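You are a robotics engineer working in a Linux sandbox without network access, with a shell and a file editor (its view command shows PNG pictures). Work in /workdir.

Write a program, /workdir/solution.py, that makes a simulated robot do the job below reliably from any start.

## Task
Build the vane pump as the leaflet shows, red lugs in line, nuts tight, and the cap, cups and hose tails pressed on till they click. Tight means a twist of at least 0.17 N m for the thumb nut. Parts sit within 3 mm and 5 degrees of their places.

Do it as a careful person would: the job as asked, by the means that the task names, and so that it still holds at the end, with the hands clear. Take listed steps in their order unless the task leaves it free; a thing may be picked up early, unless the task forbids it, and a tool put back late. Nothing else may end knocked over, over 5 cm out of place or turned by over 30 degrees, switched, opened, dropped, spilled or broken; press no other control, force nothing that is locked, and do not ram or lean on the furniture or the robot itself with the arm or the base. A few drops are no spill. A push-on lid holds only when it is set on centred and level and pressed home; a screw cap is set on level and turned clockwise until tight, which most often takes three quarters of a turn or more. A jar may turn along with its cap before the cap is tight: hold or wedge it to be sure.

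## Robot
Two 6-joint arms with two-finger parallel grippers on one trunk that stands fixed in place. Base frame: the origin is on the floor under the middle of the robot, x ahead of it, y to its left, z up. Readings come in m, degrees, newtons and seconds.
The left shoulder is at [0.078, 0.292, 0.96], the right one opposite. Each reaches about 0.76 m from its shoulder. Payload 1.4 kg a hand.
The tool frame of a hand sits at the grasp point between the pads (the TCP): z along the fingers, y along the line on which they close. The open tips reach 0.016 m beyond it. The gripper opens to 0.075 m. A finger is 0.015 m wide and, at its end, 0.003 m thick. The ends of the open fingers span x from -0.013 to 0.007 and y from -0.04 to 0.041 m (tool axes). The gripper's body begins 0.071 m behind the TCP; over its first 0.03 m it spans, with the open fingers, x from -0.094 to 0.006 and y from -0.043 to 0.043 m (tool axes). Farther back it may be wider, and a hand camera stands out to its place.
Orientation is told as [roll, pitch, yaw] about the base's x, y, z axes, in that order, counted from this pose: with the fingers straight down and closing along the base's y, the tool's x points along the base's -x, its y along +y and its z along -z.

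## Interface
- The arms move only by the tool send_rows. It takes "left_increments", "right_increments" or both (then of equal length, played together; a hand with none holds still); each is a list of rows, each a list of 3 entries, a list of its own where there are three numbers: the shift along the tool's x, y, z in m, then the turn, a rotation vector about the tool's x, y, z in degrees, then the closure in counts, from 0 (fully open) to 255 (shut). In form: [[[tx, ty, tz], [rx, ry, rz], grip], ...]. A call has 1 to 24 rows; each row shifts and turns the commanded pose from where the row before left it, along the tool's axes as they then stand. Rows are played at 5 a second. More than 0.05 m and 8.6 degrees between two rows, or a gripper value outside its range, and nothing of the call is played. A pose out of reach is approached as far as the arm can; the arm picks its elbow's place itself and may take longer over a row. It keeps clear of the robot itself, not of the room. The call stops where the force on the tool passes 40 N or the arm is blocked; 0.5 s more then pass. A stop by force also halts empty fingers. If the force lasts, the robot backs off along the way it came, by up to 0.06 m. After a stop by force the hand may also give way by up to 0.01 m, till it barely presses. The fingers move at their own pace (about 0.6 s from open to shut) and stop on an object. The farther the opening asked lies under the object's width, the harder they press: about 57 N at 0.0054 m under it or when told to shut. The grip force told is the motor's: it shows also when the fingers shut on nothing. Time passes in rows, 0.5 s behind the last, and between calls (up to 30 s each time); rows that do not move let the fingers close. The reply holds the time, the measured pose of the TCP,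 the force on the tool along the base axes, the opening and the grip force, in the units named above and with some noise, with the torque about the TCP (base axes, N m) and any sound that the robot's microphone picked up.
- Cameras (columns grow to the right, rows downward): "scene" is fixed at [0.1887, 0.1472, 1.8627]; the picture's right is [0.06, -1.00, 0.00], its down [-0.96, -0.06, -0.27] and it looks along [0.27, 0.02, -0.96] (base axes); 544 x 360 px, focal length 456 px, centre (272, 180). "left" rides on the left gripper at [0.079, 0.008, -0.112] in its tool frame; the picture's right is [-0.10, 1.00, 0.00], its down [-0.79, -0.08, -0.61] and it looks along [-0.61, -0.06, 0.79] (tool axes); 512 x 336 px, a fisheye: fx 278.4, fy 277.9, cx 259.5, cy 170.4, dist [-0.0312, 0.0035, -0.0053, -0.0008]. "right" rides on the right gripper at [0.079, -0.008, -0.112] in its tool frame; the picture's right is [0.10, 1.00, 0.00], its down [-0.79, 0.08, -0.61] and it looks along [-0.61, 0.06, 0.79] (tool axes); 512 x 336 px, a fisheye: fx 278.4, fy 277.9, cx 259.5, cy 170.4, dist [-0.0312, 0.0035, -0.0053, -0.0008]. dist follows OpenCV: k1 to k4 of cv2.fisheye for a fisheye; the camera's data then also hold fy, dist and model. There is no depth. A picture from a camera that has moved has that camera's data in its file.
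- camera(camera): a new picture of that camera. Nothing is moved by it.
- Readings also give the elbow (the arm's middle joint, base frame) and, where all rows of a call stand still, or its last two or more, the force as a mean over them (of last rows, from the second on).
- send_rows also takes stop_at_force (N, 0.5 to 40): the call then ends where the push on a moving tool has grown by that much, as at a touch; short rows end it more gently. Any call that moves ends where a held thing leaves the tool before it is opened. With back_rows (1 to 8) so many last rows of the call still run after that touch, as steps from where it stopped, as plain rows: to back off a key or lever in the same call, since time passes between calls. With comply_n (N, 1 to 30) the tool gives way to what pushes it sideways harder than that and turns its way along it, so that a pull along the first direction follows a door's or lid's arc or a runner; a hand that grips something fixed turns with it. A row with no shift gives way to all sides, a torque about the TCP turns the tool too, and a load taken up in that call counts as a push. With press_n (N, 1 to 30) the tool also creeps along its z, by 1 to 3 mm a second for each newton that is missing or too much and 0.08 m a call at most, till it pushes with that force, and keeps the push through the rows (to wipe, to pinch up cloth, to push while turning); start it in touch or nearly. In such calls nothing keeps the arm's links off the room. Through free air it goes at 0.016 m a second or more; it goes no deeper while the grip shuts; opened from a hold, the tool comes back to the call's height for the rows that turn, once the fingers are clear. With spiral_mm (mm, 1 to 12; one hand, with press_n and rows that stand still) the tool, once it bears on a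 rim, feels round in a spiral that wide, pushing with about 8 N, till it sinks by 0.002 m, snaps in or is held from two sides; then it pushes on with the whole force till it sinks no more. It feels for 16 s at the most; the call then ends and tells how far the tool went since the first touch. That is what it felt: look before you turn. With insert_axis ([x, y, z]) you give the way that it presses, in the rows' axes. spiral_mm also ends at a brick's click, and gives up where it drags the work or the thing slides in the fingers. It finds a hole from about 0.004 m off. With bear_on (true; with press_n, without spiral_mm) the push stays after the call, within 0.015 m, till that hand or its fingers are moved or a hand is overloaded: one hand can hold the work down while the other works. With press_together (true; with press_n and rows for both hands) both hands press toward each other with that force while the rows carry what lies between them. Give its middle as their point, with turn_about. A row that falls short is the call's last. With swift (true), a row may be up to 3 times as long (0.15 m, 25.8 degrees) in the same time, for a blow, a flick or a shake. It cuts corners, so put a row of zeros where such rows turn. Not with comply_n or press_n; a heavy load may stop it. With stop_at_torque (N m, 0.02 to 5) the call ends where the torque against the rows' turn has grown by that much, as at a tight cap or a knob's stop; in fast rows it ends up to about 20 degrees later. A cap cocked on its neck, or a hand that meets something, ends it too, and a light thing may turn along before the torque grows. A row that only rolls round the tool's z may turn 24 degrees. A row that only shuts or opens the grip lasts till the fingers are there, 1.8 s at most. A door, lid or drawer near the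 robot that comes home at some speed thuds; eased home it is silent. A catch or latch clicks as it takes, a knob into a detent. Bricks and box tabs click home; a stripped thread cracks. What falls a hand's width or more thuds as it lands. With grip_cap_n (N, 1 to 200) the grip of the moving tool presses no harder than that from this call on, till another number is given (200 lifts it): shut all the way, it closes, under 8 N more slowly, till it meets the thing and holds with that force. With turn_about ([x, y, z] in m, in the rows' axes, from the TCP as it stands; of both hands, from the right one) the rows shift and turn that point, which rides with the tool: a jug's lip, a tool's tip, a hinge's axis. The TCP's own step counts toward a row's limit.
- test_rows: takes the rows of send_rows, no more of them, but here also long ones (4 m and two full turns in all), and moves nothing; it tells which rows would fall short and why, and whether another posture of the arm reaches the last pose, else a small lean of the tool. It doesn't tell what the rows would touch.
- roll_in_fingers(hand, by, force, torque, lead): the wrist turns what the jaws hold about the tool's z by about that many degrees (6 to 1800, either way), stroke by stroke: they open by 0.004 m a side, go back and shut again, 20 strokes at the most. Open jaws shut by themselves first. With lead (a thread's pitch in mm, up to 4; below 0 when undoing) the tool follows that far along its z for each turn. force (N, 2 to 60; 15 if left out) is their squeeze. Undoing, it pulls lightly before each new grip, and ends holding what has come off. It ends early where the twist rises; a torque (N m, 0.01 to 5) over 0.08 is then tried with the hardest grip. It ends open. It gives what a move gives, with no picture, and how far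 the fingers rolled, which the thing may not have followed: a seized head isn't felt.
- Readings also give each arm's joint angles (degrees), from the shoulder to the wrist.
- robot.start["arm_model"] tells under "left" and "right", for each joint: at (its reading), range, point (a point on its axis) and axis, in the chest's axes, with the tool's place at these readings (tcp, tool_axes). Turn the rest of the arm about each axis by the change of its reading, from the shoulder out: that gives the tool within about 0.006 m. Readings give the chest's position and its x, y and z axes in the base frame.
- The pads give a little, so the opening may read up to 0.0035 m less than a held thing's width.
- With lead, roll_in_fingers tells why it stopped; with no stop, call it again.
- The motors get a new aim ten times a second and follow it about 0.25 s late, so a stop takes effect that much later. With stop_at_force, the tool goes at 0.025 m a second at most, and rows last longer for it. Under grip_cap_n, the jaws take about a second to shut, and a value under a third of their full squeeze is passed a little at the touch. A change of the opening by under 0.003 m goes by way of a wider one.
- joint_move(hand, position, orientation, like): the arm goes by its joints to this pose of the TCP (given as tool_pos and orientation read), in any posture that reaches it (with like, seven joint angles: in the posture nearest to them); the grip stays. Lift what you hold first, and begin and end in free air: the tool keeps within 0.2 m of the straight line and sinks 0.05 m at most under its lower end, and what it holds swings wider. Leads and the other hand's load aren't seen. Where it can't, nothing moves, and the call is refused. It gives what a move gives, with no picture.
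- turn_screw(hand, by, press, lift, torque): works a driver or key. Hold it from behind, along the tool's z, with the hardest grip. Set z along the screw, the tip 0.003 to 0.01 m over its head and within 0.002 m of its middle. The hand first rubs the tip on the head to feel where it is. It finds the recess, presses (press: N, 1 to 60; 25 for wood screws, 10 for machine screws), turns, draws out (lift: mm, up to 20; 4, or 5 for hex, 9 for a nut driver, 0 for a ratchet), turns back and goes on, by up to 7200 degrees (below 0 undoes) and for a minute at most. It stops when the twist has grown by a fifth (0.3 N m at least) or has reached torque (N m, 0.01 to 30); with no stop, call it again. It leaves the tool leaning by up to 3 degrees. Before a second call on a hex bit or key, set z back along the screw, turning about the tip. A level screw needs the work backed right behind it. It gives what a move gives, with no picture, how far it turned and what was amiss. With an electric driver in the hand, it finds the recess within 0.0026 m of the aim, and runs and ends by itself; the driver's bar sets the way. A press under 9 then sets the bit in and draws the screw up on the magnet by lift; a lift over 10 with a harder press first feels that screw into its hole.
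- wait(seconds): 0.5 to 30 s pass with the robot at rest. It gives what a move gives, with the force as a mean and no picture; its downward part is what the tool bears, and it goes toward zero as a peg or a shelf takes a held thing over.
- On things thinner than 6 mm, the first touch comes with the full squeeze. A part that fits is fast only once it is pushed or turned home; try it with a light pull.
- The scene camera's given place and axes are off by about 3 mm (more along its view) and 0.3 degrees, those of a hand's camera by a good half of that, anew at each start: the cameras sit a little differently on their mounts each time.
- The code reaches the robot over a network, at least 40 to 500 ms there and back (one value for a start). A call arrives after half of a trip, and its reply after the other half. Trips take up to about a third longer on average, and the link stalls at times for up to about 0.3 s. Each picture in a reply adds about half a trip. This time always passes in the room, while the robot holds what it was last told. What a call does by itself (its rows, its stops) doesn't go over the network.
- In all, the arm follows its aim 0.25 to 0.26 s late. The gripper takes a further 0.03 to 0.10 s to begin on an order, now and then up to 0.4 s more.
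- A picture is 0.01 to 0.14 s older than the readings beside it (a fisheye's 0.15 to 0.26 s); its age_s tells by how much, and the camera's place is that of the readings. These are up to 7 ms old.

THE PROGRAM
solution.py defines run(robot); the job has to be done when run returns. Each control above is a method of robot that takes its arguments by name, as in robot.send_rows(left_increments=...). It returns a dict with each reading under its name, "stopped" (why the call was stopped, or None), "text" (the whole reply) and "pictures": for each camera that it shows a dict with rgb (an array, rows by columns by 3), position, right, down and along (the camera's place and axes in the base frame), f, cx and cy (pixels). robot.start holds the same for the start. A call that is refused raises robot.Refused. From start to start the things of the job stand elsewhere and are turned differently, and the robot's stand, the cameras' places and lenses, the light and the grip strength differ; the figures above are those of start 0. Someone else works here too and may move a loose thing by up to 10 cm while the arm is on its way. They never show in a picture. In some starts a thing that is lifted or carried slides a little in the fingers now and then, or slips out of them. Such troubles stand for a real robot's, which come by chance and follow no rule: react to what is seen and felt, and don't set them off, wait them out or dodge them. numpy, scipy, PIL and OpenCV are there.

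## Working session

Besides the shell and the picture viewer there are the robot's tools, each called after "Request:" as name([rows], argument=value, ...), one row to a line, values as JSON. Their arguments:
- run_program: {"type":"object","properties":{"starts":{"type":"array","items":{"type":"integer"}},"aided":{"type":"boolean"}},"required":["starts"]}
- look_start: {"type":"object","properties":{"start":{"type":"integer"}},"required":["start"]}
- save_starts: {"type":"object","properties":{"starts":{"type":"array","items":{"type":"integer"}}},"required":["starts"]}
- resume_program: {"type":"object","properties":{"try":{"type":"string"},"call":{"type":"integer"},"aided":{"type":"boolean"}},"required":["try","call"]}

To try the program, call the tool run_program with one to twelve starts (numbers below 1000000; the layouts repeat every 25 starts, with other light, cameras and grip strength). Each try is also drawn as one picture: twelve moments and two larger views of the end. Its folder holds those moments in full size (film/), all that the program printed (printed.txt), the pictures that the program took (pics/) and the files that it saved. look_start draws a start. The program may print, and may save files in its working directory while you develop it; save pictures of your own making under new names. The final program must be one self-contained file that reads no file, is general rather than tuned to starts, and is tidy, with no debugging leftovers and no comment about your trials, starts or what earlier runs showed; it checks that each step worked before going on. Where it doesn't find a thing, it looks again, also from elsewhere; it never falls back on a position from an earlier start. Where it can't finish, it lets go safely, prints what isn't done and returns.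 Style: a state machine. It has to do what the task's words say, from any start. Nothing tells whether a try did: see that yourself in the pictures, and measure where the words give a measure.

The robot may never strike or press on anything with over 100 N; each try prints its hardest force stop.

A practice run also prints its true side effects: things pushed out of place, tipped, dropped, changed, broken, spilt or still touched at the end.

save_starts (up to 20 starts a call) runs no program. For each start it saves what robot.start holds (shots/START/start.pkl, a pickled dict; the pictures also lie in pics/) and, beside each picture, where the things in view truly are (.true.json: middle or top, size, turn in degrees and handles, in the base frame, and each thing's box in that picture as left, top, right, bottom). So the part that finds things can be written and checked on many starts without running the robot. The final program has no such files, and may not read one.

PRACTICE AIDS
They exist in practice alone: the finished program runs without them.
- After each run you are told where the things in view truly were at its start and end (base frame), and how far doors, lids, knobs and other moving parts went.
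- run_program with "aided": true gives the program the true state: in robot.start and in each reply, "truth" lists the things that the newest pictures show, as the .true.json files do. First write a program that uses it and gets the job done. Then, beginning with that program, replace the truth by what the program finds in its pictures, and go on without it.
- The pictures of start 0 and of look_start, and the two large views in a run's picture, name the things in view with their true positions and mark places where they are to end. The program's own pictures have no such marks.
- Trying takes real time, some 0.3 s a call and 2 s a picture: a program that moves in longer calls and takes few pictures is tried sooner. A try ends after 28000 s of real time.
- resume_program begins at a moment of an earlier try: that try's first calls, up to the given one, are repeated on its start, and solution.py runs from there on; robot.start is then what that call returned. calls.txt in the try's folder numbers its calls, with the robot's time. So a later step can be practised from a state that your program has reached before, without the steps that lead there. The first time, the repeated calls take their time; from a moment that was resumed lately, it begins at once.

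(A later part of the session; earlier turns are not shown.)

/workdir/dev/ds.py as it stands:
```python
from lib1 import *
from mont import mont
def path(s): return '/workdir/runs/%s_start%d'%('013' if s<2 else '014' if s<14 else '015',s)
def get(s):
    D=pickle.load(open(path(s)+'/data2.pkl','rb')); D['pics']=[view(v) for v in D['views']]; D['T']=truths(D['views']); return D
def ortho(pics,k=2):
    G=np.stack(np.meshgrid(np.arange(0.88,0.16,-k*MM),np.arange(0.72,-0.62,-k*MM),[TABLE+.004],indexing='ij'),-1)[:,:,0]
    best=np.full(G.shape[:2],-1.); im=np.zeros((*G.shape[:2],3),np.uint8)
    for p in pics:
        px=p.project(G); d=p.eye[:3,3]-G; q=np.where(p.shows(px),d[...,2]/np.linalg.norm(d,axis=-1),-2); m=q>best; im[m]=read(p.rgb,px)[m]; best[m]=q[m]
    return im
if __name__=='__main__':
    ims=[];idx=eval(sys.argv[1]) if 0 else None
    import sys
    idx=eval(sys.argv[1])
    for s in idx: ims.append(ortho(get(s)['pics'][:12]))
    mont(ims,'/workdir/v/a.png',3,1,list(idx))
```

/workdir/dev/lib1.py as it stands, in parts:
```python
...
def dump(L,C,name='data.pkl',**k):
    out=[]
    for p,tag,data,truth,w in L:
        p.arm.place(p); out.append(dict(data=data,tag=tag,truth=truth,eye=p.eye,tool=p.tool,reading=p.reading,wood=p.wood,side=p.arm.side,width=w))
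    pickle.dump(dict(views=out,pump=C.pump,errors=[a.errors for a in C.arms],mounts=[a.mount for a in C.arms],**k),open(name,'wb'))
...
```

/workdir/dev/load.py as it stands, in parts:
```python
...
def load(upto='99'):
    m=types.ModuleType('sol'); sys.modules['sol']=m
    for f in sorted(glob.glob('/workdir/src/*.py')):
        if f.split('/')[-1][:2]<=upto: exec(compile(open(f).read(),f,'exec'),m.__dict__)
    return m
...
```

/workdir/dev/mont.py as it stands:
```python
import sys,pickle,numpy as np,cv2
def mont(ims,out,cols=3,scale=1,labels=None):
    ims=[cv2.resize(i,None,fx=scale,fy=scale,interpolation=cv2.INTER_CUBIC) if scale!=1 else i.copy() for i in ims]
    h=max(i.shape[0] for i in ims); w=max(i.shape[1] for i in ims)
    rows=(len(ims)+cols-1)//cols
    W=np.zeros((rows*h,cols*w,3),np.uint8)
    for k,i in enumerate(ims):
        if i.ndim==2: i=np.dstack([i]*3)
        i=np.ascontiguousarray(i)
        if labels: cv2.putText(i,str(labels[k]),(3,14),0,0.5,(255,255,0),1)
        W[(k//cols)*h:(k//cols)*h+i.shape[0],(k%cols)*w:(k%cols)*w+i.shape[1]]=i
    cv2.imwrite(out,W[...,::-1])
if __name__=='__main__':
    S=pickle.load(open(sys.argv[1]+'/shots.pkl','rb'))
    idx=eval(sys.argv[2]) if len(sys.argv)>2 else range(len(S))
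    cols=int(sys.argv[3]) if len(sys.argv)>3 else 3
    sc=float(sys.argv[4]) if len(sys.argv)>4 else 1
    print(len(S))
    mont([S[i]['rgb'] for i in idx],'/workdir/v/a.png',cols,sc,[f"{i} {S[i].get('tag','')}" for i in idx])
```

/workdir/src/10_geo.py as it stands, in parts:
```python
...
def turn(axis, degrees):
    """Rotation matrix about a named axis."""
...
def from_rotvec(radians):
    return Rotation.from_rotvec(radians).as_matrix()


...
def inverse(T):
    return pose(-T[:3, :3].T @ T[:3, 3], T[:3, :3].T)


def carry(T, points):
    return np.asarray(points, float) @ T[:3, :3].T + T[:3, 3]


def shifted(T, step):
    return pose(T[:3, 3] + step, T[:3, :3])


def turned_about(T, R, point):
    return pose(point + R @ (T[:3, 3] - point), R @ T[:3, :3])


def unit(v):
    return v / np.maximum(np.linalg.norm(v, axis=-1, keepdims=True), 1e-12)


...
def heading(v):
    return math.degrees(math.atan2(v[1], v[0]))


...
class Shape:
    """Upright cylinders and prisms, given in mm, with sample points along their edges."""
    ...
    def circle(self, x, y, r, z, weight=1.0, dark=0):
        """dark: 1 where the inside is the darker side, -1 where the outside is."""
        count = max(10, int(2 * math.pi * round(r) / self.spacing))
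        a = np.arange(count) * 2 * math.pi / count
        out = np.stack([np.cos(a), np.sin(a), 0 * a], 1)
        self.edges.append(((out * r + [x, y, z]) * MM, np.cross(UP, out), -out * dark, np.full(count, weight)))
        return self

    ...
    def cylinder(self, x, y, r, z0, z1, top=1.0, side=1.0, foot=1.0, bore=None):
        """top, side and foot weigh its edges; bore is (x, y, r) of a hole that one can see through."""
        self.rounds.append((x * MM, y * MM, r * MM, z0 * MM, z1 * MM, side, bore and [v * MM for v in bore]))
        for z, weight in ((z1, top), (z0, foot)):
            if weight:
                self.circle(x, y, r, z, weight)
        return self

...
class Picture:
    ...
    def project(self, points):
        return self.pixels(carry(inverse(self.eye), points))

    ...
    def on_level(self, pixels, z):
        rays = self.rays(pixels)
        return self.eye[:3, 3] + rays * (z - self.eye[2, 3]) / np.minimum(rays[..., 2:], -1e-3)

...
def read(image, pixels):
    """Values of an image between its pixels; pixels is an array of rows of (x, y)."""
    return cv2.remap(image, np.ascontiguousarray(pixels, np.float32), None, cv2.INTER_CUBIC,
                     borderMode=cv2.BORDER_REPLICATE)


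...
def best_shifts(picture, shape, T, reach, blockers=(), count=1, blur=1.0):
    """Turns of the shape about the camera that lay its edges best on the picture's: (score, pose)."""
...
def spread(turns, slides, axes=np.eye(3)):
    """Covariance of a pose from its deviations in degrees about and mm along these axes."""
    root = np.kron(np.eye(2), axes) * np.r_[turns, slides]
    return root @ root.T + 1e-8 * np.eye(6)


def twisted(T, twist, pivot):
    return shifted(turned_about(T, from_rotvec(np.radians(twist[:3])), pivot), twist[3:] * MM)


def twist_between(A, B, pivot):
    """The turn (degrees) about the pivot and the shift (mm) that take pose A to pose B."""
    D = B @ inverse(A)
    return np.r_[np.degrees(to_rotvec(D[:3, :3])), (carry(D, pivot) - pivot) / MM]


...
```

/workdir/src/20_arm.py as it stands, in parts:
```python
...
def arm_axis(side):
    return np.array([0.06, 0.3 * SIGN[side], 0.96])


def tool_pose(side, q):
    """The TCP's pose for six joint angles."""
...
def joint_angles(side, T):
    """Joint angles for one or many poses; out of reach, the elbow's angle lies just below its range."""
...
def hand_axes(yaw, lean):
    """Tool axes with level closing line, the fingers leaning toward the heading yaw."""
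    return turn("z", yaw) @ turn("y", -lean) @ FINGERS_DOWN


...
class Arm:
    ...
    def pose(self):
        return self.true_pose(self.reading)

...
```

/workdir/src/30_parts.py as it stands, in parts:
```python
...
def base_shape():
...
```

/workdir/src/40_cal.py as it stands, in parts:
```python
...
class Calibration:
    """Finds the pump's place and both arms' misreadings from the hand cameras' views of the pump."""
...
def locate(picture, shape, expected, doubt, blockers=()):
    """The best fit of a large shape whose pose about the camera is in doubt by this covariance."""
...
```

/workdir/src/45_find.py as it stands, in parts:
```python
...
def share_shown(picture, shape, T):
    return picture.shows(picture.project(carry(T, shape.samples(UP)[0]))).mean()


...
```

View /workdir/v/a.png

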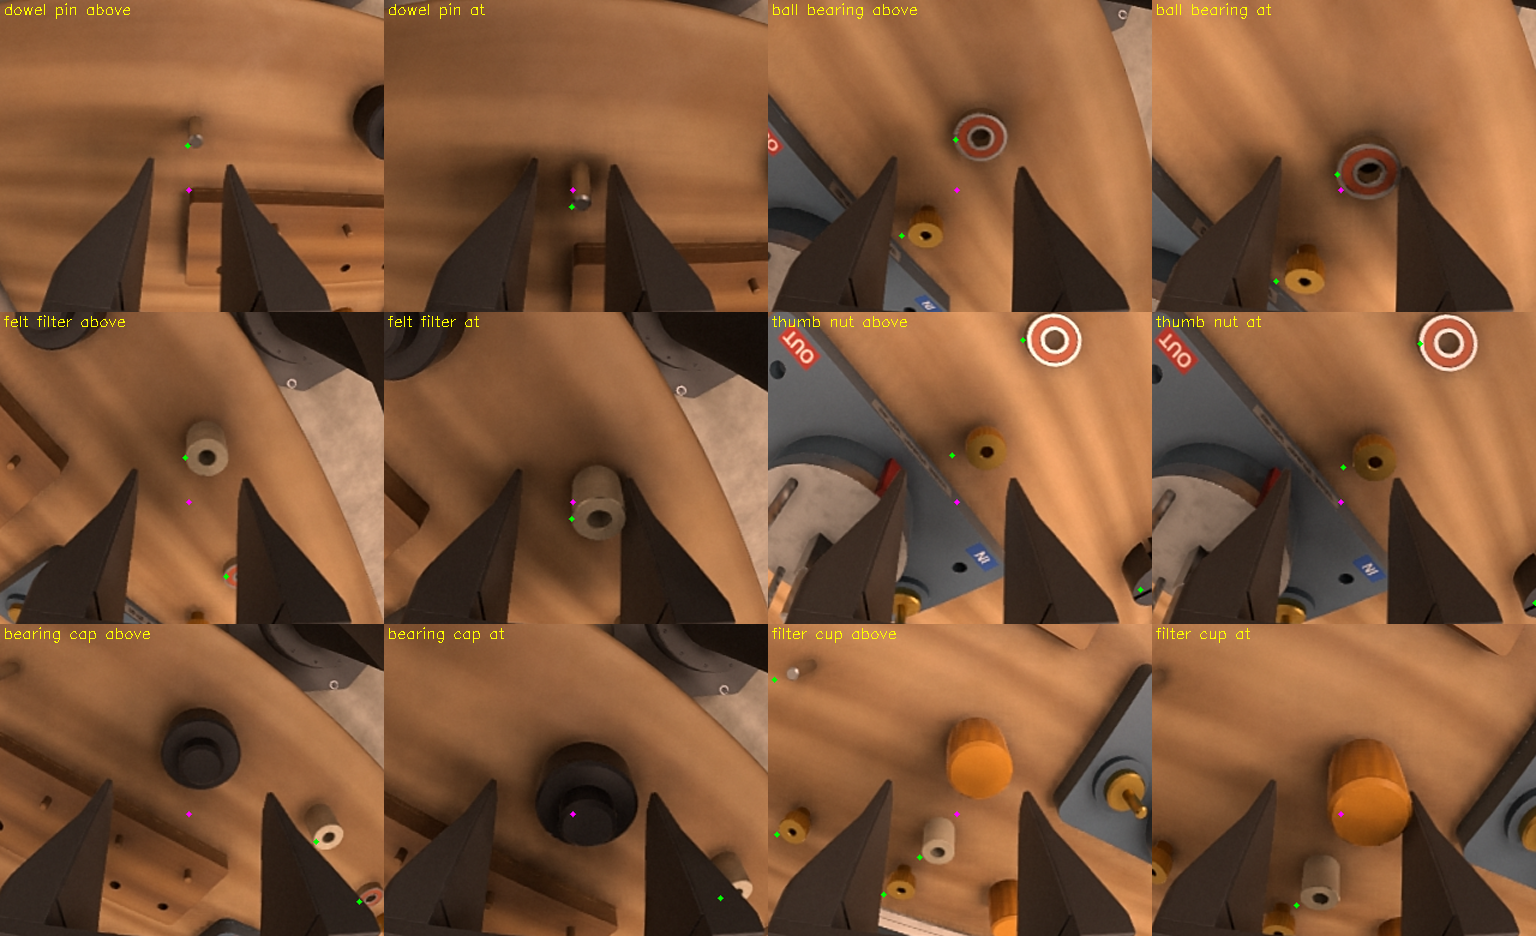

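```bash
cd /workdir/dev; grep -m2 -A9 "right_tool_pos" ../runs/018_start9/trace.txt | grep "right_tool_pos\|right_ori\|right_joint\|chest"; cat > t6.py <<'E'
from ds import *
q=joint_angles('right',pose([0.3,-0.2,0.9],hand_axes(0,0)))
SH={'felt filter':Shape(2).cylinder(0,0,11,0,26).circle(0,0,4.3,26,dark=1),'ball bearing':Shape(2).cylinder(0,0,15,0,9).circle(0,0,5,9),
'cylinder ring':Shape(2.5).cylinder(0,0,50,0,30,bore=(0,0,33)).circle(0,0,33,30),'slotted rotor':Shape(2.5).cylinder(0,0,28.5,0,30),'end plate':Shape(2.5).cylinder(0,0,50,0,8)}
for s in range(25):
    D=get(s); o={'left':[],'right':[]}
    for t in D['T']:
        if t['name'] not in SH: continue
        T=pose([*t['centre'][:2],TABLE]); sh=SH[t['name']]
        for p in D['pics']:
            if math.dist(p.eye[:3,3],T[:3,3])>0.36 or share_shown(p,sh,T)<0.95: continue
            st=best_shifts(p,sh,T,22,blur=1)[0]
            f=Fit(p,sh,T,spread([.1]*3,[20,20,.3]),start=pose([*p.on_level(p.project(st[1][:3,3]),TABLE)[:2],TABLE]))
            if f.support>0.6:
                d=f.pose[:3,3]-T[:3,3]; r=(T[:3,3]-arm_axis(p.side))*[1,1,0]; o[p.side].append((math.degrees(np.cross(unit(r),d)[2]/np.linalg.norm(r)),unit(r)@d/MM))
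    print(s,*['%s n=%d rot,rad %s sd %s j1 %.2f |'%(k[0],len(v),np.median(v,0),np.median(np.abs(v-np.median(v,0)),0)*1.5,D['errors'][i][0]) if v else '-' for i,(k,v) in enumerate(o.items())],D['pump'][:2,3]*1000)
E
python3 t6.py
```

```text
right_tool_pos: [0.2567, -0.0919, 1.0081]
right_orientation: [0.5, -0.1, 0.0]
right_joint angles: [40.7, 10.0, 0.0, 87.3, 82.3, 89.7, 40.7]
chest position: [0.0001, -0.0, 0.9599]
right_tool_pos: [0.2706, -0.3702, 1.0007]
right_orientation: [-0.2, -10.3, -9.8]
right_joint angles: [-17.8, -10.6, 0.0, 108.5, 71.9, 88.7, -7.9]
chest position: [0.0001, -0.0, 0.9599]
0 l n=7 rot,rad [-0.18 -4.45] sd [0.49 1.51] j1 0.58 | r n=3 rot,rad [ 0.52 -4.76] sd [0.01 0.06] j1 -1.18 | [545.82  94.25]
1 l n=6 rot,rad [  1.44 -14.48] sd [0.55 1.15] j1 -1.33 | r n=9 rot,rad [ 1.07 -0.67] sd [0.14 1.51] j1 1.30 | [543.66  54.73]
2 l n=4 rot,rad [-0.29 -2.15] sd [0.11 1.58] j1 0.35 | r n=2 rot,rad [-0.03 -6.79] sd [0.2  0.63] j1 0.09 | [496.77  93.43]
3 l n=5 rot,rad [-0.2  -4.53] sd [0.33 1.95] j1 -1.20 | r n=9 rot,rad [ 0.68 -0.11] sd [0.09 1.75] j1 0.65 | [447.8  -49.95]
4 l n=2 rot,rad [-0.92 12.73] sd [0.19 2.02] j1 1.37 | r n=2 rot,rad [-1.48 -2.04] sd [0.25 0.46] j1 -0.80 | [553.78 -66.71]
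5 l n=6 rot,rad [ 0.24 -0.47] sd [0.18 1.59] j1 -0.64 | r n=6 rot,rad [0.1  1.82] sd [0.15 0.96] j1 0.64 | [452.38 -52.3 ]
6 l n=5 rot,rad [-0.48 -3.09] sd [0.27 2.8 ] j1 1.45 | r n=4 rot,rad [ 0.42 -7.75] sd [0.1  0.25] j1 -0.08 | [541.94  39.74]
7 l n=4 rot,rad [1.65 2.88] sd [0.24 0.36] j1 -1.25 | r n=3 rot,rad [ 0.09 15.81] sd [0.57 0.01] j1 0.18 | [512.9    4.37]
8 l n=11 rot,rad [ 0.53 -4.21] sd [0.22 1.46] j1 -0.78 | r n=8 rot,rad [0.47 5.25] sd [0.25 1.61] j1 1.77 | [452.07   3.29]
9 l n=6 rot,rad [ -0.42 -13.22] sd [0.58 3.58] j1 -0.17 | r n=6 rot,rad [ 1.81 -3.36] sd [0.37 1.25] j1 1.44 | [439.3  52.3]
10 l n=7 rot,rad [  1.86 -13.59] sd [0.54 2.75] j1 -0.88 | r n=4 rot,rad [ 1.34 -2.61] sd [0.17 0.2 ] j1 0.74 | [441.51 104.88]
11 l n=5 rot,rad [ 0.31 -4.41] sd [0.45 0.9 ] j1 -0.14 | r n=5 rot,rad [ 0.28 -2.11] sd [0.15 0.22] j1 0.04 | [447.73  96.55]
12 l n=4 rot,rad [-0.38 -9.2 ] sd [0.2  1.17] j1 0.77 | r n=4 rot,rad [  0.34 -13.8 ] sd [0.28 1.02] j1 -0.41 | [490.56  93.17]
13 l n=9 rot,rad [ 0.03 -6.01] sd [0.73 1.53] j1 -0.54 | r n=6 rot,rad [ 0.78 -2.48] sd [0.28 1.21] j1 0.71 | [444.58  98.48]
14 l n=5 rot,rad [-0.79 -2.43] sd [0.36 0.12] j1 0.85 | r n=5 rot,rad [-0.39 -8.54] sd [0.03 3.83] j1 -1.91 | [493.4  -11.66]
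15 l n=2 rot,rad [ 0.08 -8.12] sd [0.04 0.59] j1 -1.20 | r n=6 rot,rad [1.06 1.82] sd [0.17 3.06] j1 1.19 | [446.77 -47.96]
16 l n=3 rot,rad [ 1.01 -1.7 ] sd [0.11 0.04] j1 -0.73 | r n=2 rot,rad [0.45 4.  ] sd [0.47 1.3 ] j1 0.19 | [554.2  -49.62]
17 l n=3 rot,rad [ 0.04 -4.26] sd [0.4 2.1] j1 0.25 | r n=4 rot,rad [ 0.4  -1.19] sd [0.1  0.46] j1 1.67 | [497.42  -2.3 ]
18 l n=5 rot,rad [-1.4  -3.82] sd [0.34 1.34] j1 1.18 | r n=3 rot,rad [ -0.57 -16.92] sd [0.08 1.15] j1 -0.05 | [439.6  -64.92]
19 l n=4 rot,rad [-0.12 -7.72] sd [0.58 2.76] j1 -0.28 | r n=5 rot,rad [ 0.55 -5.5 ] sd [0.18 0.47] j1 0.79 | [493.36  98.  ]
20 l n=8 rot,rad [-1.46 -4.08] sd [0.35 0.97] j1 2.01 | r n=7 rot,rad [  0.97 -10.13] sd [0.51 3.7 ] j1 -1.03 | [489.14 -13.81]
21 l n=4 rot,rad [0.95 0.68] sd [0.09 1.04] j1 -0.45 | r n=4 rot,rad [-0.15  9.88] sd [0.48 2.59] j1 0.99 | [457.23  50.22]
22 l n=8 rot,rad [ 1.04 -6.86] sd [0.36 0.61] j1 -1.64 | r n=4 rot,rad [0.89 2.84] sd [0.09 0.33] j1 1.38 | [546.5 105.7]
23 l n=4 rot,rad [ 0.96 -4.35] sd [0.32 3.73] j1 -2.69 | r n=3 rot,rad [0.78 9.93] sd [0.07 0.45] j1 1.60 | [503.36   7.19]
24 l n=6 rot,rad [-0.76 -5.39] sd [0.79 1.13] j1 0.95 | r n=4 rot,rad [ 1.02 -8.16] sd [0.25 1.59] j1 0.36 | [443.49  90.62]
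```

```bash
cd /workdir/dev; python3 - <<'E'
s=open('t6.py').read()
s=s.replace("o[p.side].append((math.degrees(np.cross(unit(r),d)[2]/np.linalg.norm(r)),unit(r)@d/MM))","o[p.side].append((*T[:2,3],*d[:2]/MM))")
s=s[:s.index("    print(s,*[")]+'''    A=np.array(o['left']+o['right']); n=len(A); J=np.zeros((2*n,3)); J[0::2,0]=1; J[1::2,1]=1; J[0::2,2]=-A[:,1]*17.45; J[1::2,2]=(A[:,0]-0.06)*17.45
    b=A[:,2:].ravel(); w=np.ones(2*n)
    for _ in range(5): x=np.linalg.lstsq(J*w[:,None],b*w,rcond=None)[0]; r=b-J@x; w=1/np.sqrt(1+(r/2)**2)
    r=r.reshape(-1,2); k=len(o['left'])
    print(s,'rigid',x,'res',np.median(np.abs(r),0)*1.5,'l',np.median(r[:k],0),'r',np.median(r[k:],0),D['errors'][0],D['errors'][1])
'''
open('t7.py','w').write(s)
E
python3 t7.py | cut -c1-220
```

```text
0 rigid [-5.86  0.68 -0.12] res [0.84 1.45] l [-0.02  0.45] r [ 0.39 -0.34] [ 0.58 -0.68 -0.19  0.5   1.23 -1.63  0.63  0.97  1.14] [-1.18 -0.13 -0.92  1.97 -2.3  -0.71  0.94  0.99  1.26]
1 rigid [-6.74 -2.97  1.54] res [0.58 2.88] l [-0.06  2.09] r [ 0.26 -1.18] [-1.33  0.28 -1.55  4.44  0.84 -1.    0.94  0.73  1.14] [ 1.3  -0.7  -0.11 -0.84  0.27 -1.31  0.63  1.09  1.14]
2 rigid [-4.58  3.15 -0.55] res [1.63 1.46] l [ 0.31 -0.01] r [-0.24  0.16] [ 0.35 -0.29 -0.33  0.51 -0.35 -3.45  0.48  0.82  1.07] [ 0.09 -0.79 -0.04  0.43  0.75  1.36  0.72  1.26  1.23]
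3 rigid [-3.98  0.27  0.65] res [0.87 1.54] l [-0.63 -1.14] r [0.15 0.41] [-1.2  -0.45 -0.42  1.78 -1.26 -1.45  0.8   1.    1.17] [ 0.65 -0.76  0.12 -0.68  0.    1.38  0.53  0.97  1.08]
4 rigid [ 5.11 -0.69 -1.31] res [0.87 1.12] l [ 1.04 -0.12] r [-0.41  0.14] [ 1.37 -0.65 -0.83 -2.29  0.76  1.2   0.7   0.82  1.07] [-0.8  -0.26 -0.65  0.73  1.6   1.45  0.48  0.94  1.14]
5 rigid [ 0.45 -0.95  0.47] res [1.42 0.76] l [ 0.37 -0.46] r [-0.14  0.49] [-0.64 -0.64 -0.25  0.56  0.37  3.09  0.78  0.97  1.1 ] [ 0.64 -0.88 -0.11 -1.49 -0.01 -2.07  0.72  0.91  1.11]
6 rigid [-8.93  3.22 -0.84] res [1.14 0.92] l [0.38 0.47] r [-0.46 -0.47] [ 1.45 -0.66 -0.49  0.89  2.19 -1.72  0.65  0.9   1.1 ] [-0.08 -0.26 -0.63  3.07  1.99  0.86  0.73  1.04  1.2 ]
7 rigid [11.26  2.83  0.97] res [1.81 1.44] l [-0.91  0.02] r [-0.08 -0.09] [-1.25 -0.8  -0.18 -1.77  0.48  1.91  0.61  0.85  1.  ] [ 0.18 -0.56 -0.87 -3.44 -1.93  0.52  0.68  0.79  1.08]
8 rigid [ 0.87 -2.42  1.68] res [1.07 1.06] l [0.27 0.23] r [-0.27 -0.02] [-0.78 -0.53 -0.25  0.93  1.54  1.33  0.69  0.99  1.11] [ 1.77 -0.79 -0.02 -2.83  0.87 -1.98  0.65  0.93  1.08]
9 rigid [-11.33   1.01   0.89] res [0.91 1.25] l [ 0.06 -0.51] r [-0.08  0.49] [-0.17 -0.12 -0.29  3.41  1.92 -1.87  0.45  1.15  1.28] [ 1.44 -0.51 -0.29  0.69  0.55 -1.11  0.72  0.95  1.11]
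10 rigid [-8.84  3.58  0.93] res [1.91 1.28] l [-0.05  0.1 ] r [ 0.19 -0.81] [-0.88 -0.64  0.18  2.23  0.74 -2.97  0.53  1.14  1.22] [ 0.74 -0.85  0.28 -0.94 -1.46  1.68  0.66  1.25  1.19]
11 rigid [-3.8  -0.17  0.27] res [1.04 0.74] l [0.12 0.41] r [-0.02 -0.31] [-0.14 -0.69 -0.06  0.34  0.38  1.62  0.54  1.04  1.13] [ 0.04 -0.72 -0.08 -0.19 -1.03 -3.06  0.65  1.03  1.14]
12 rigid [-11.75   1.11  -0.63] res [1.18 1.6 ] l [-0.44  0.32] r [ 0.17 -0.27] [ 0.77 -0.58 -0.13  1.43  1.08 -0.72  0.66  0.96  1.12] [-0.41 -0.24 -0.66  3.47  0.31 -0.92  0.8   1.07  1.28]
13 rigid [-6.07 -1.81  0.69] res [1.25 1.19] l [ 0.27 -0.42] r [-0.22  0.86] [-0.54 -0.54  0.01  1.33  0.41  1.96  0.48  1.09  1.24] [ 0.71 -0.87  0.06 -0.45 -0.33 -3.65  0.7   1.1   1.13]
14 rigid [-7.78  6.1  -1.49] res [0.43 1.11] l [ 0.03 -0.55] r [0.23 0.08] [ 0.85 -0.63 -0.33  0.38 -0.   -0.89  0.74  0.96  1.1 ] [-1.91 -0.1  -0.81  3.56 -1.81  0.45  0.78  0.87  1.18]
15 rigid [-4.21  3.64  0.76] res [0.82 1.81] l [-0.37 -0.13] r [ 0.21 -0.08] [-1.2  -0.45 -0.52  2.5  -0.19 -1.83  0.82  1.08  1.21] [ 1.19 -1.06  0.15 -0.89  0.37  1.05  0.79  0.91  1.07]
16 rigid [2.18 0.84 0.71] res [0.44 2.75] l [0.06 1.83] r [-0.49 -1.96] [-0.73 -0.48 -0.83 -0.07 -0.83 -4.    0.84  0.93  1.12] [ 0.19 -0.82 -0.17 -1.78 -1.26 -2.44  0.63  0.93  1.06]
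17 rigid [-2.57 -0.44  0.37] res [1.42 2.52] l [-0.78 -1.68] r [0.31 0.61] [ 0.25 -0.31 -0.79  1.28  1.8  -1.    0.76  0.9   1.13] [ 1.67 -1.11 -0.   -0.76  3.18  0.33  0.72  0.95  1.05]
18 rigid [-11.54  -0.48  -1.15] res [1.14 0.98] l [-0.17  0.34] r [-0.18 -0.36] [ 1.18 -0.64 -0.23  0.26 -0.35 -0.62  0.82  1.09  1.16] [-0.05 -0.66  0.04  2.72  3.12 -0.81  0.73  1.19  1.23]
19 rigid [-7.55 -0.99  0.42] res [1.42 1.57] l [ 0.27 -0.5 ] r [0.08 0.85] [-0.28 -0.19 -0.43  1.93  0.05 -2.32  0.56  0.88  1.15] [ 0.79 -0.9  -0.03  0.22  0.64 -1.71  0.7   1.15  1.14]
20 rigid [-12.88   6.01  -2.06] res [1.02 3.27] l [ 0.44 -0.92] r [-0.61  1.81] [ 2.01 -0.48 -0.46  0.56  1.2  -5.14  0.67  0.84  1.03] [-1.03 -0.04 -0.71  4.67  0.79 -0.97  0.78  0.9   1.14]
21 rigid [ 5.67 -1.72  1.12] res [0.43 1.08] l [0.01 0.05] r [-0.21 -0.5 ] [-0.45 -0.48 -0.31 -1.03  0.71  0.28  0.53  0.91  1.09] [ 0.99 -0.67 -0.47 -2.81 -0.01 -1.67  0.62  0.81  1.03]
22 rigid [-2.46  1.86  1.01] res [1.15 0.98] l [ 0.25 -0.06] r [0.02 0.06] [-1.64 -0.19 -0.7   2.41 -0.78 -0.87  0.72  0.83  1.12] [ 1.38 -0.82 -0.35 -1.45  0.01 -1.32  0.63  1.06  1.18]
23 rigid [ 1.57 -2.26  1.98] res [1.06 0.95] l [ 0.24 -0.49] r [0.06 3.32] [-2.69 -0.42 -0.22  1.5  -2.01  0.18  0.7   1.07  1.15] [ 1.6  -0.78 -0.5  -2.46  0.09 -0.34  0.88  0.84  1.06]
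24 rigid [-9.34 -0.64 -0.56] res [1.36 1.8 ] l [ 0.73 -0.51] r [-0.37  0.37] [ 0.95 -0.43 -0.25  0.67  0.48 -0.53  0.51  1.03  1.14] [ 0.36 -0.27 -0.55  1.81  2.03 -2.55  0.67  0.98  1.19]
```

```bash
cd /workdir/dev; cat > cal3.py <<'E'
from ds import *
import sys
SH={'felt filter':Shape(2).cylinder(0,0,11,0,26).circle(0,0,4.3,26,dark=1),'ball bearing':Shape(2).cylinder(0,0,15,0,9).circle(0,0,5,9),
'cylinder ring':Shape(2.5).cylinder(0,0,50,0,30,bore=(0,0,33)).circle(0,0,33,30),'slotted rotor':Shape(2.5).cylinder(0,0,28.5,0,30),'end plate':Shape(2.5).cylinder(0,0,50,0,8)}
O={}
for s in range(25):
    D=get(s); V=[];Q=[]; sh=base_shape()
    for v,p in zip(D['views'],D['pics']):
        if share_shown(p,sh,D['pump'])>0.3 and math.dist(p.eye[:3,3],D['pump'][:3,3])<0.48:
            f=locate(p,sh,D['pump'],spread([.4]*3,[2]*3))
            if f.support>0.62:
                ax=np.kron(np.eye(2),p.eye[:3,:3]); N=ax.T@np.linalg.inv(f.information)@ax*4+spread([0.07]*3,[0.3]*3)
                V.append((p.side,v['reading'],inverse(p.eye)@f.pose,np.linalg.cholesky(np.linalg.inv(N)).T))
        for t in D['T']:
            if t['name'] not in SH: continue
            T=pose([*t['centre'][:2],TABLE]); m=SH[t['name']]
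            if math.dist(p.eye[:3,3],T[:3,3])>0.4 or share_shown(p,m,T)<0.95: continue
            st=best_shifts(p,m,T,26,blur=1)[0]
            f=Fit(p,m,T,spread([.1]*3,[20,20,.3]),start=pose([*p.on_level(p.project(st[1][:3,3]),TABLE)[:2],TABLE]))
            h=t['size'][2]*0.7*UP
            if f.support>0.62: Q.append((p.side,v['reading'],unit(carry(inverse(p.eye),f.pose[:3,3]+h)),T[:3,3]+h))
    O[s]=(V,Q,D['mounts2'],D['pump'],D['errors'])
pickle.dump(O,open('calobs.pkl','wb'))
E
python3 cal3.py; cat > cal4.py <<'E'
from ds import *
from scipy.optimize import least_squares
import sys
O=pickle.load(open('calobs.pkl','rb'))
def fk(side,q,e):
    s=SIGN[side]; lev=np.sin(np.radians([q[1],q[1]+q[2]-ELBOW_BEND,q[1]+q[2]+q[3]])); loads=np.cumsum((lev*[.8,.5,.2])[::-1])[::-1]
    q=q+e[:6]+np.r_[0,e[6:9]*loads,0,0]; T=tool_pose(side,q)
    sl=np.radians([q[1],q[1]+q[2]-ELBOW_BEND,q[1]+q[2]+q[3]]); sw=turn('z',-s*q[0])
    T=shifted(T,(e[9:12]+T[:3,:3]@e[12:15]+sw@[e[15:18]@np.sin(sl),e[18],e[15:18]@np.cos(sl)])*MM)
    return turned_about(T,from_rotvec(np.radians([e[19],e[20],0])),arm_axis(side))
base=np.r_[1.2,.6,.6,3,2,2,.25,.4,.4]
def solve(s,extra,useQ=True):
    V,Q,M,P,E=O[s]; sd=np.r_[base,extra,.12,.12,.12,.3,.3,.4]; free=sd>0; n=free.sum(); mu=np.r_[Calibration.USUAL,np.zeros(18)]
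    qs=[joint_angles(v[0],v[1]) for v in V+Q]
    def un(x):
        e=[mu.copy(),mu.copy()]
        for k in (0,1): e[k][free]+=x[k*n:k*n+n]*sd[free]
        return e,pose([P[0,3]+x[-3]*MM,P[1,3]+x[-2]*MM,TABLE],turn('z',heading(P[:,0])+x[-1]))
    def res(x):
        e,B=un(x); m=[twisted(M[k],e[k][21:],M[k][:3,3]) for k in (0,1)]; r=[]
        for v,q in zip(V+(Q if useQ else []),qs):
            k=int(v[0]=='right'); eye=fk(v[0],q,e[k])@m[k]
            if v[2].ndim==2: r.append(v[3]@twist_between(inverse(eye)@B,v[2],np.zeros(3)))
            else: l=carry(inverse(eye),v[3]); d=(l-v[2]*np.linalg.norm(l))/MM/0.8; r.append(d/np.sqrt(1+d@d/9))
        return np.r_[np.concatenate(r),x[:-3]]
    R=least_squares(res,np.zeros(2*n+3),method='lm',xtol=1e-4,ftol=1e-4); r=R.fun
    return (r[:6*len(V)]**2).sum()/len(V),(r[6*len(V):-2*n]**2).sum()/max(len(Q),1),(r[-2*n:]**2).sum(),un(R.x)[0]
z=np.zeros
models={'none':z(12),'base':np.r_[10,10,10,z(9)],'tool':np.r_[z(3),10,10,10,z(6)],'links':np.r_[z(6),10,10,10,10,0,0],'all':np.r_[[10]*10,.5,.5]}
if __name__=='__main__':
  for s in eval(sys.argv[1]):
    for k,x in models.items():
        a,b,c,e=solve(s,x); print(s,k,'%.1f %.1f %.1f'%(a,b,c),*([e[0][:21].round(1),e[1][:21].round(1)] if k!='none' else []))
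E
export OMP_NUM_THREADS=1; (python3 cal4.py "[1,7]" > /tmp/a.txt 2>&1 &  python3 cal4.py "[9,12]" > /tmp/b.txt 2>&1; wait); cat /tmp/a.txt /tmp/b.txt | sed 's/  */ /g; s/ 0\. / /g; s/ 0\. / /g'
```

```text
1 none 14.8 8.6 22.4
1 base 12.4 2.1 39.1 [ 0.2 -0.7 -2.4 6. 0.7 -1. 1.2 0.8 1.5 17.5 1.6 -9.7 0. 0. ] [ 0.1 -1.5 -0.5 0.2 0.2 -1. 0.8 1.1 1.2 2.8 1.3 -6.4 0. 0. ]
1 tool 14.4 8.6 22.8 [-1.3 0.5 -1.8 4.6 0.7 -1. 1. 0.8 1.3 0.7 0.2 -1.3 0. ] [ 1.3 -0.9 -0.1 -0.6 0.2 -1.2 0.7 1.1 1.2 0.7 0.4 1.3 0. ]
1 links 5.0 8.8 19.3 [-2. 0.6 -1.3 3.6 0.9 -1.6 1. 0.7 1.1 0. -7.2 -4.5 -8. -8.1 ] [ 1.2 -0.7 -0.2 -0.7 0.2 -1.4 0.6 0.9 1. 0. -3.3 -3.7 -0.9 6.3 ]
1 all 2.6 1.7 19.2 [-0.4 0.6 -1.1 3.2 0.5 -1.5 1. 0.8 1.1 20. -2.5 2.3 0.1 0.4 -3.5 -8.2 -4.1 -4.1 -3.4 0.5 -0.3] [-0.4 -0.4 -0.2 -0.8 -0.1 -1.4 0.5 0.9 1. 1.6 2.8 -0.5 -0.3 0.1 0.4 -1.9 -2.6 -1. 3.2 -0.3 -0.4]
7 none 6.4 8.7 9.0
7 base 5.0 2.3 14.7 [ 0.4 -1.5 -0.5 -1. 0.4 2.3 0.7 0.8 1. -1.4 2.6 -5.9 0. 0. ] [ -0.7 -0.4 -0.9 -3.5 -1.9 0.8 0.6 0.7 1.1 -16.3 -2.9 -0.2 0. 0. ]
7 tool 5.8 8.7 9.7 [-1.3 -0.9 -0.2 -1.5 0.5 2.1 0.6 0.8 1. 1.7 0.6 0.9 0. ] [ 0.4 -0.4 -0.9 -3.5 -1.9 0.6 0.6 0.7 1. 0.4 -0.2 -0.4 0. ]
7 links 2.8 8.7 9.9 [-1.4 -0.8 -0. -2. 0.4 2.2 0.4 0.8 1. 0. -3.1 -5.3 -1.2 1.5 ] [ 0.5 -0.2 -0.9 -3.7 -1.9 0.4 0.6 0.7 1. 0. -2. -0.2 -2.9 3.9 ]
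7 all 1.9 2.7 11.5 [-0. -0.6 -0.2 -1.6 -0. 2. 0.4 0.8 1. 0.1 -3.8 -3.1 0.1 0.1 -4.9 -1.8 -5.3 4. 0.4 0.2 -0.6] [ -0.9 -0.2 -0.7 -4. -2. 0.5 0.5 0.7 1. -15.8 -2.5 3. -0.2 -0.2 -1.8 -2.1 -1.1 -0.1 2.1 -0.2 0.1]
9 none 14.8 8.6 15.0
9 base 11.3 2.3 30.5 [ 0.9 -0.9 -1.4 5.1 1.9 -1.7 0.6 1.2 1.7 17.8 -0.7 -9.6 0. 0. ] [ 0.6 -1.4 -0.6 1.7 0.4 -1. 0.9 0.9 1.2 9.1 -0.7 -7. 0. 0. ]
9 tool 14.2 8.6 15.6 [ 0.1 0.4 -0.7 3.5 2.1 -1.8 0.3 1.2 1.5 0.2 0.6 -0.9 0. ] [ 1.2 -0.7 -0.5 1.1 0.4 -1. 0.8 1. 1.2 1.2 0.6 2. 0. ]
9 links 8.6 8.7 7.9 [ 0.6 0.3 -0. 2.7 1.9 -1.4 0.4 0.9 1.1 0. -7.3 1.5 -9. 3.2 ] [ 1.1 -0.4 -0.4 0.8 0.5 -1.2 0.6 0.8 1. 0. -1.8 -2.5 -0.1 2.4 ]
9 all 3.4 1.1 18.1 [ 0.7 -0.1 -0.5 4. 1.1 -1.9 0.4 0.8 1. 19.1 -6.9 -10. -0.2 0.3 -10.7 -3.3 -3.9 2.5 5. 0.6 -0.6] [ 0.3 -0.2 -0.4 1.1 0.1 -1.3 0.5 0.7 1. 7.5 2.1 -5.4 -1. -0. -3.7 -0.3 -3.9 2.1 0.2 -0.2 -0.7]
12 none 10.6 8.5 8.4
12 base 8.2 2.5 21.8 [ 0.3 -0.8 -0.3 1.7 1.1 -0.7 0.8 1. 1.2 9.3 -0.3 -1.5 0. 0. ] [ 0.3 -1.1 -1.4 5. 0.4 -0.6 0.9 1. 1.4 17.4 -1. -9.8 0. 0. ]
12 tool 10.2 8.6 7.1 [ 0.8 -0.5 -0.2 1.5 1.1 -0.7 0.7 0.9 1.1 1.2 -0.1 0. ] [-0.3 -0.1 -0.7 3.6 0.3 -0.7 0.7 1. 1.3 0.3 -0.4 -0.5 0. ]
12 links 6.6 8.7 6.4 [ 1. -0.2 -0.1 1.1 1.1 -0.9 0.5 0.8 1. 0. -2.3 -2. -3.3 -1.9 ] [-0.5 -0.1 -0.6 3.4 0.3 -0.6 0.6 0.8 1.1 0. -4.6 -2.4 -1.9 1.2 ]
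12 all 2.9 1.8 15.1 [ 0.2 0.4 -0.1 1. 0.9 -0.7 0.6 0.9 1. 7.5 -2.3 0.1 0.6 0.3 -9.4 -1.5 -0.3 7.2 0.5 0.2 -0.8] [ 0.2 -0.2 -0.7 3.9 0.2 -0.7 0.6 0.8 1.1 16.3 1.6 -10.1 -1.3 -1. -4.1 -1.9 -2.5 -2.1 -0.7 -0.1 -0.4]
```

```bash
cd /workdir/dev; cat > cal5.py <<'E'
from ds import *
from scipy.optimize import least_squares
import sys
O=pickle.load(open('calobs.pkl','rb'))
names='j1 j2 j3 j4 j5 j6 s2 s3 s4 s5 s6 bx by bz tx ty tz l1 l2 l3 side rx ry m1 m2 m3 m4 m5 m6'.split()
def loads(side,q):
    s=SIGN[side]; T=tool_pose(side,q); sw=turn('z',-s*q[0]); sl=np.radians([q[1],q[1]+q[2]-ELBOW_BEND,q[1]+q[2]+q[3]])
    arm=sw.T@T[:3,:3]@np.array([0.01,0,0.06])     # wrist to the hand's weight
    lev=np.sin(sl)*[.8,.5,.15]+[0,0,arm[0]*2]; L=np.cumsum(lev[::-1])[::-1]
    R5=turn('y',sum(q[1:4])-180); t=np.cross(arm,-UP)
    return np.r_[L,s*(t@R5[:,0])*2,-s*(t@(sw.T@T[:3,2]))*10]
def fk(side,q,L,e):
    s=SIGN[side]; q=q+e[:6]+np.r_[0,e[6:11]*L]; T=tool_pose(side,q)
    sl=np.radians([q[1],q[1]+q[2]-ELBOW_BEND,q[1]+q[2]+q[3]]); sw=turn('z',-s*q[0])
    T=shifted(T,(e[11:14]*[1,s,1]+T[:3,:3]@e[14:17]+sw@[e[17:20]@np.sin(sl),e[20],e[17:20]@np.cos(sl)])*MM)
    return turned_about(T,from_rotvec(np.radians([e[21],e[22],0])),arm_axis(side))
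def solve(s,mu,sd,useQ=True):
    V,Q,M,P,E=O[s]; free=sd>0; n=free.sum(); Q=Q if useQ else []
    qs=[joint_angles(v[0],v[1]) for v in V+Q]; Ls=[loads(v[0],q) for v,q in zip(V+Q,qs)]
    def un(x):
        e=[mu.copy(),mu.copy()]
        for k in (0,1): e[k][free]+=x[k*n:k*n+n]*sd[free]
        return e,pose([P[0,3]+x[-3]*MM,P[1,3]+x[-2]*MM,TABLE],turn('z',heading(P[:,0])+x[-1]))
    def res(x):
        e,B=un(x); m=[twisted(M[k],e[k][23:],M[k][:3,3]) for k in (0,1)]; r=[]
        for v,q,L in zip(V+Q,qs,Ls):
            k=int(v[0]=='right'); eye=fk(v[0],q,L,e[k])@m[k]
            if v[2].ndim==2: r.append(v[3]@twist_between(inverse(eye)@B,v[2],np.zeros(3)))
            else: l=carry(inverse(eye),v[3]); d=(l-v[2]*np.linalg.norm(l))/MM/0.8; r.append(d/np.sqrt(1+d@d/25))
        return np.r_[np.concatenate(r),x[:-3]]
    x=np.zeros(2*n+3)
    for it in range(5):
        r=res(x); J=np.stack([(res(x+d)-r)/1e-3 for d in np.eye(len(x))*1e-3],1); x=x-np.linalg.lstsq(J,r,rcond=None)[0]
    r=res(x); H=J.T@J
    return [(r[:6*len(V)]**2).sum()/len(V),(r[6*len(V):-2*n]**2).sum()/max(len(Q),1),(r[-2*n:]**2).sum(),r@r+np.linalg.slogdet(H)[1]],un(x)[0]
mu=np.r_[0,-.3,-.3,0,0,0,.55,.85,1,np.zeros(20)]
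sd=np.r_[1,.6,.6,3,2,2,.25,.4,.4,1,1,12,8,6,5,5,5,4,4,4,4,.5,.5,.12,.12,.12,.3,.3,.4]
def job(a): return solve(*a)
if __name__=='__main__':
    from multiprocessing import Pool
    with Pool(2) as p: R=p.map(job,[(s,mu,sd) for s in range(25)])
    print(np.mean([r[0] for r in R],0)); E=np.array([e for r in R for e in r[1]]); pickle.dump(E,open('E.pkl','wb'))
    for n,m,d,p in zip(names,E.mean(0),E.std(0),sd): print('%s %.2f±%.2f(%.2g)'%(n,m,d,p),end='; ')
    c=np.corrcoef(E.T); print([(names[i],names[j],round(float(c[i,j]),2)) for i in range(29) for j in range(i) if abs(c[i,j])>0.6])
    A=np.c_[E[:,:6],np.ones(50)]
    for k in (11,12,13): x=np.linalg.lstsq(A,E[:,k],rcond=None)[0]; print(names[k],x,(E[:,k]-A@x).std())
E
time OMP_NUM_THREADS=1 python3 cal5.py
```

```text
[  3.78   2.2   15.78 269.93]
j1 0.06±0.44(1); j2 -0.12±0.27(0.6); j3 -0.31±0.37(0.6); j4 0.42±1.92(3); j5 0.03±1.23(2); j6 -0.76±1.77(2); s2 0.58±0.12(0.25); s3 0.82±0.10(0.4); s4 0.99±0.06(0.4); s5 0.09±0.11(1); s6 -0.00±0.04(1); bx 4.94±8.18(12); by -1.98±2.85(8); bz -1.92±2.33(6); tx -0.08±0.64(5); ty 0.07±0.73(5); tz -2.81±2.07(5); l1 -1.98±1.43(4); l2 -1.88±1.49(4); l3 0.46±1.77(4); side 0.35±1.81(4); rx 0.04±0.24(0.5); ry -0.54±0.25(0.5); m1 -0.00±0.06(0.12); m2 0.04±0.05(0.12); m3 0.00±0.01(0.12); m4 -0.00±0.00(0.3); m5 0.00±0.00(0.3); m6 -0.02±0.01(0.4); [('j4', 'j2', 0.62), ('j5', 'j1', 0.68), ('s2', 'j2', 0.67), ('s2', 'j3', -0.73), ('s4', 'j4', 0.67), ('bx', 'j2', 0.6), ('bx', 'j4', 0.98), ('bx', 's4', 0.64), ('l2', 'bz', 0.6), ('m1', 'ty', -0.66), ('m4', 'tx', 1.0), ('m5', 'ty', 1.0), ('m5', 'm1', -0.66), ('m6', 'tz', 1.0)]
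bx [ 1.08  0.    1.31  4.26 -0.25 -0.09  3.44] 1.5538059962763817
by [ 3.06  2.64 -3.02 -0.47 -1.63  0.79 -1.92] 1.4960452987452393
bz [-1.74  2.93  0.17 -0.78  0.43  0.06 -1.06] 1.8865049269785343
real	0m23.989s
user	0m45.719s
sys	0m0.118s
```

```bash
cd /workdir/dev; python3 - <<'E'
s=open('cal5.py').read()
s=s.replace("def solve(s,mu,sd,useQ=True):","REF=pose([0.33,0.26,0.96],hand_axes(0,0)); QREF=joint_angles('left',REF)\ndef solve(s,mu,sd,gsd=(0,0,0,0),useQ=True):")
s=s.replace("    T=shifted(T,(e[11:14]","    T=shifted(T,tool_pose(side,QREF)[:3,3]-tool_pose(side,QREF+e[:6]-[0,-.3,-.3,0,0,0])[:3,3])\n    T=shifted(T,(e[11:14]")
s=s.replace("return e,pose([P[0,3]+x[-3]*MM,P[1,3]+x[-2]*MM,TABLE],turn('z',heading(P[:,0])+x[-1]))","g=x[-7:-3]*gsd; return e,pose([P[0,3]+x[-3]*MM,P[1,3]+x[-2]*MM,TABLE+g[2]*MM],turn('z',heading(P[:,0])+x[-1])@turn('y',g[1])),g")
s=s.replace("e,B=un(x); m","e,B,g=un(x); m").replace("twist_between(inverse(eye)@B,v[2],np.zeros(3))","twist_between(inverse(eye)@B,pose(v[2][:3,3]*(1+g[0]/100),v[2][:3,:3]),np.zeros(3))").replace("x=np.zeros(2*n+3)","x=np.zeros(2*n+7)").replace("-2*n","-2*n-4").replace("un(x)[0]","un(x)[0],un(x)[2]")
s=s[:s.index("if __name__")]+'''def test(label,gsd,mus={},useQ=True,**k):
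    d=sd.copy(); m=mu.copy()
    for n,v in k.items(): d[names.index(n)]=v
    for n,v in mus.items(): m[names.index(n)]=v
    with Pool(2) as p: R=p.map(job,[(s,m,d,np.array(gsd),useQ) for s in range(25)])
    E=np.array([e for r in R for e in r[1]]); G=np.array([r[2] for r in R])
    print(label,np.mean([r[0] for r in R],0),'g',G.mean(0),G.std(0)); print('   ','; '.join('%s %.2f±%.2f'%(n,m,s) for n,m,s,p in zip(names[:23],E.mean(0),E.std(0),d) if p))
from multiprocessing import Pool
sd[[9,10,14,15]]=0; sd[11:14]=4
if __name__=='__main__':
    no=dict(tz=0,l1=0,l2=0,l3=0,side=0,rx=0,ry=0)
    test('tied',(0,0,0,0),**no); test('scale',(2,0,0,0),**no); test('scale+tilt',(2,1,0,0),**no); test('scale+tilt+z',(2,1,3,0),**no); test('all',(2,1,3,0))
'''
open('cal6.py','w').write(s)
E
time OMP_NUM_THREADS=1 python3 cal6.py
```

```text
tied [  8.77   2.97  22.75 298.03] g [0. 0. 0. 0.] [0. 0. 0. 0.]
    j1 0.23±0.42; j2 -1.21±0.39; j3 -0.63±0.52; j4 1.36±2.31; j5 0.29±1.23; j6 -0.66±1.77; s2 0.81±0.17; s3 0.91±0.20; s4 1.19±0.18; bx 1.64±1.37; by 0.78±1.84; bz 0.63±1.28
scale [  8.24   2.98  22.24 297.13] g [0.31 0.   0.   0.  ] [0.14 0.   0.   0.  ]
    j1 0.21±0.43; j2 -1.09±0.39; j3 -0.52±0.50; j4 1.12±2.27; j5 0.27±1.23; j6 -0.69±1.77; s2 0.77±0.17; s3 0.93±0.19; s4 1.19±0.18; bx 1.68±1.39; by 1.17±1.92; bz 1.38±1.44
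scale+tilt [  5.35   2.84  18.54 260.39] g [0.23 0.7  0.   0.  ] [0.12 0.18 0.   0.  ]
    j1 0.13±0.42; j2 -0.49±0.42; j3 -0.49±0.47; j4 1.00±2.25; j5 0.11±1.22; j6 -0.73±1.77; s2 0.72±0.17; s3 0.83±0.18; s4 1.16±0.19; bx 3.15±1.46; by 0.83±1.76; bz 2.75±1.65
scale+tilt+z [  5.12   2.65  19.08 258.49] g [ 0.31  0.74 -0.72  0.  ] [0.18 0.21 1.2  0.  ]
    j1 0.11±0.41; j2 -0.42±0.43; j3 -0.47±0.47; j4 0.93±2.23; j5 0.10±1.21; j6 -0.75±1.78; s2 0.71±0.16; s3 0.83±0.18; s4 1.16±0.19; bx 3.38±1.54; by 0.89±1.83; bz 2.50±1.65
all [  3.75   1.89  16.74 254.8 ] g [ 0.23  0.28 -0.37  0.  ] [0.23 0.23 0.8  0.  ]
    j1 0.04±0.46; j2 -0.22±0.28; j3 -0.36±0.43; j4 0.63±2.04; j5 0.01±1.22; j6 -0.81±1.77; s2 0.62±0.11; s3 0.78±0.13; s4 1.00±0.06; bx 2.83±1.75; by -0.36±2.09; bz -1.25±1.76; tz -2.86±2.09; l1 -1.00±1.41; l2 -1.08±1.40; l3 0.68±1.77; side 0.39±1.73; rx 0.05±0.20; ry -0.37±0.27
real	1m46.515s
user	3m25.035s
sys	0m0.269s
```

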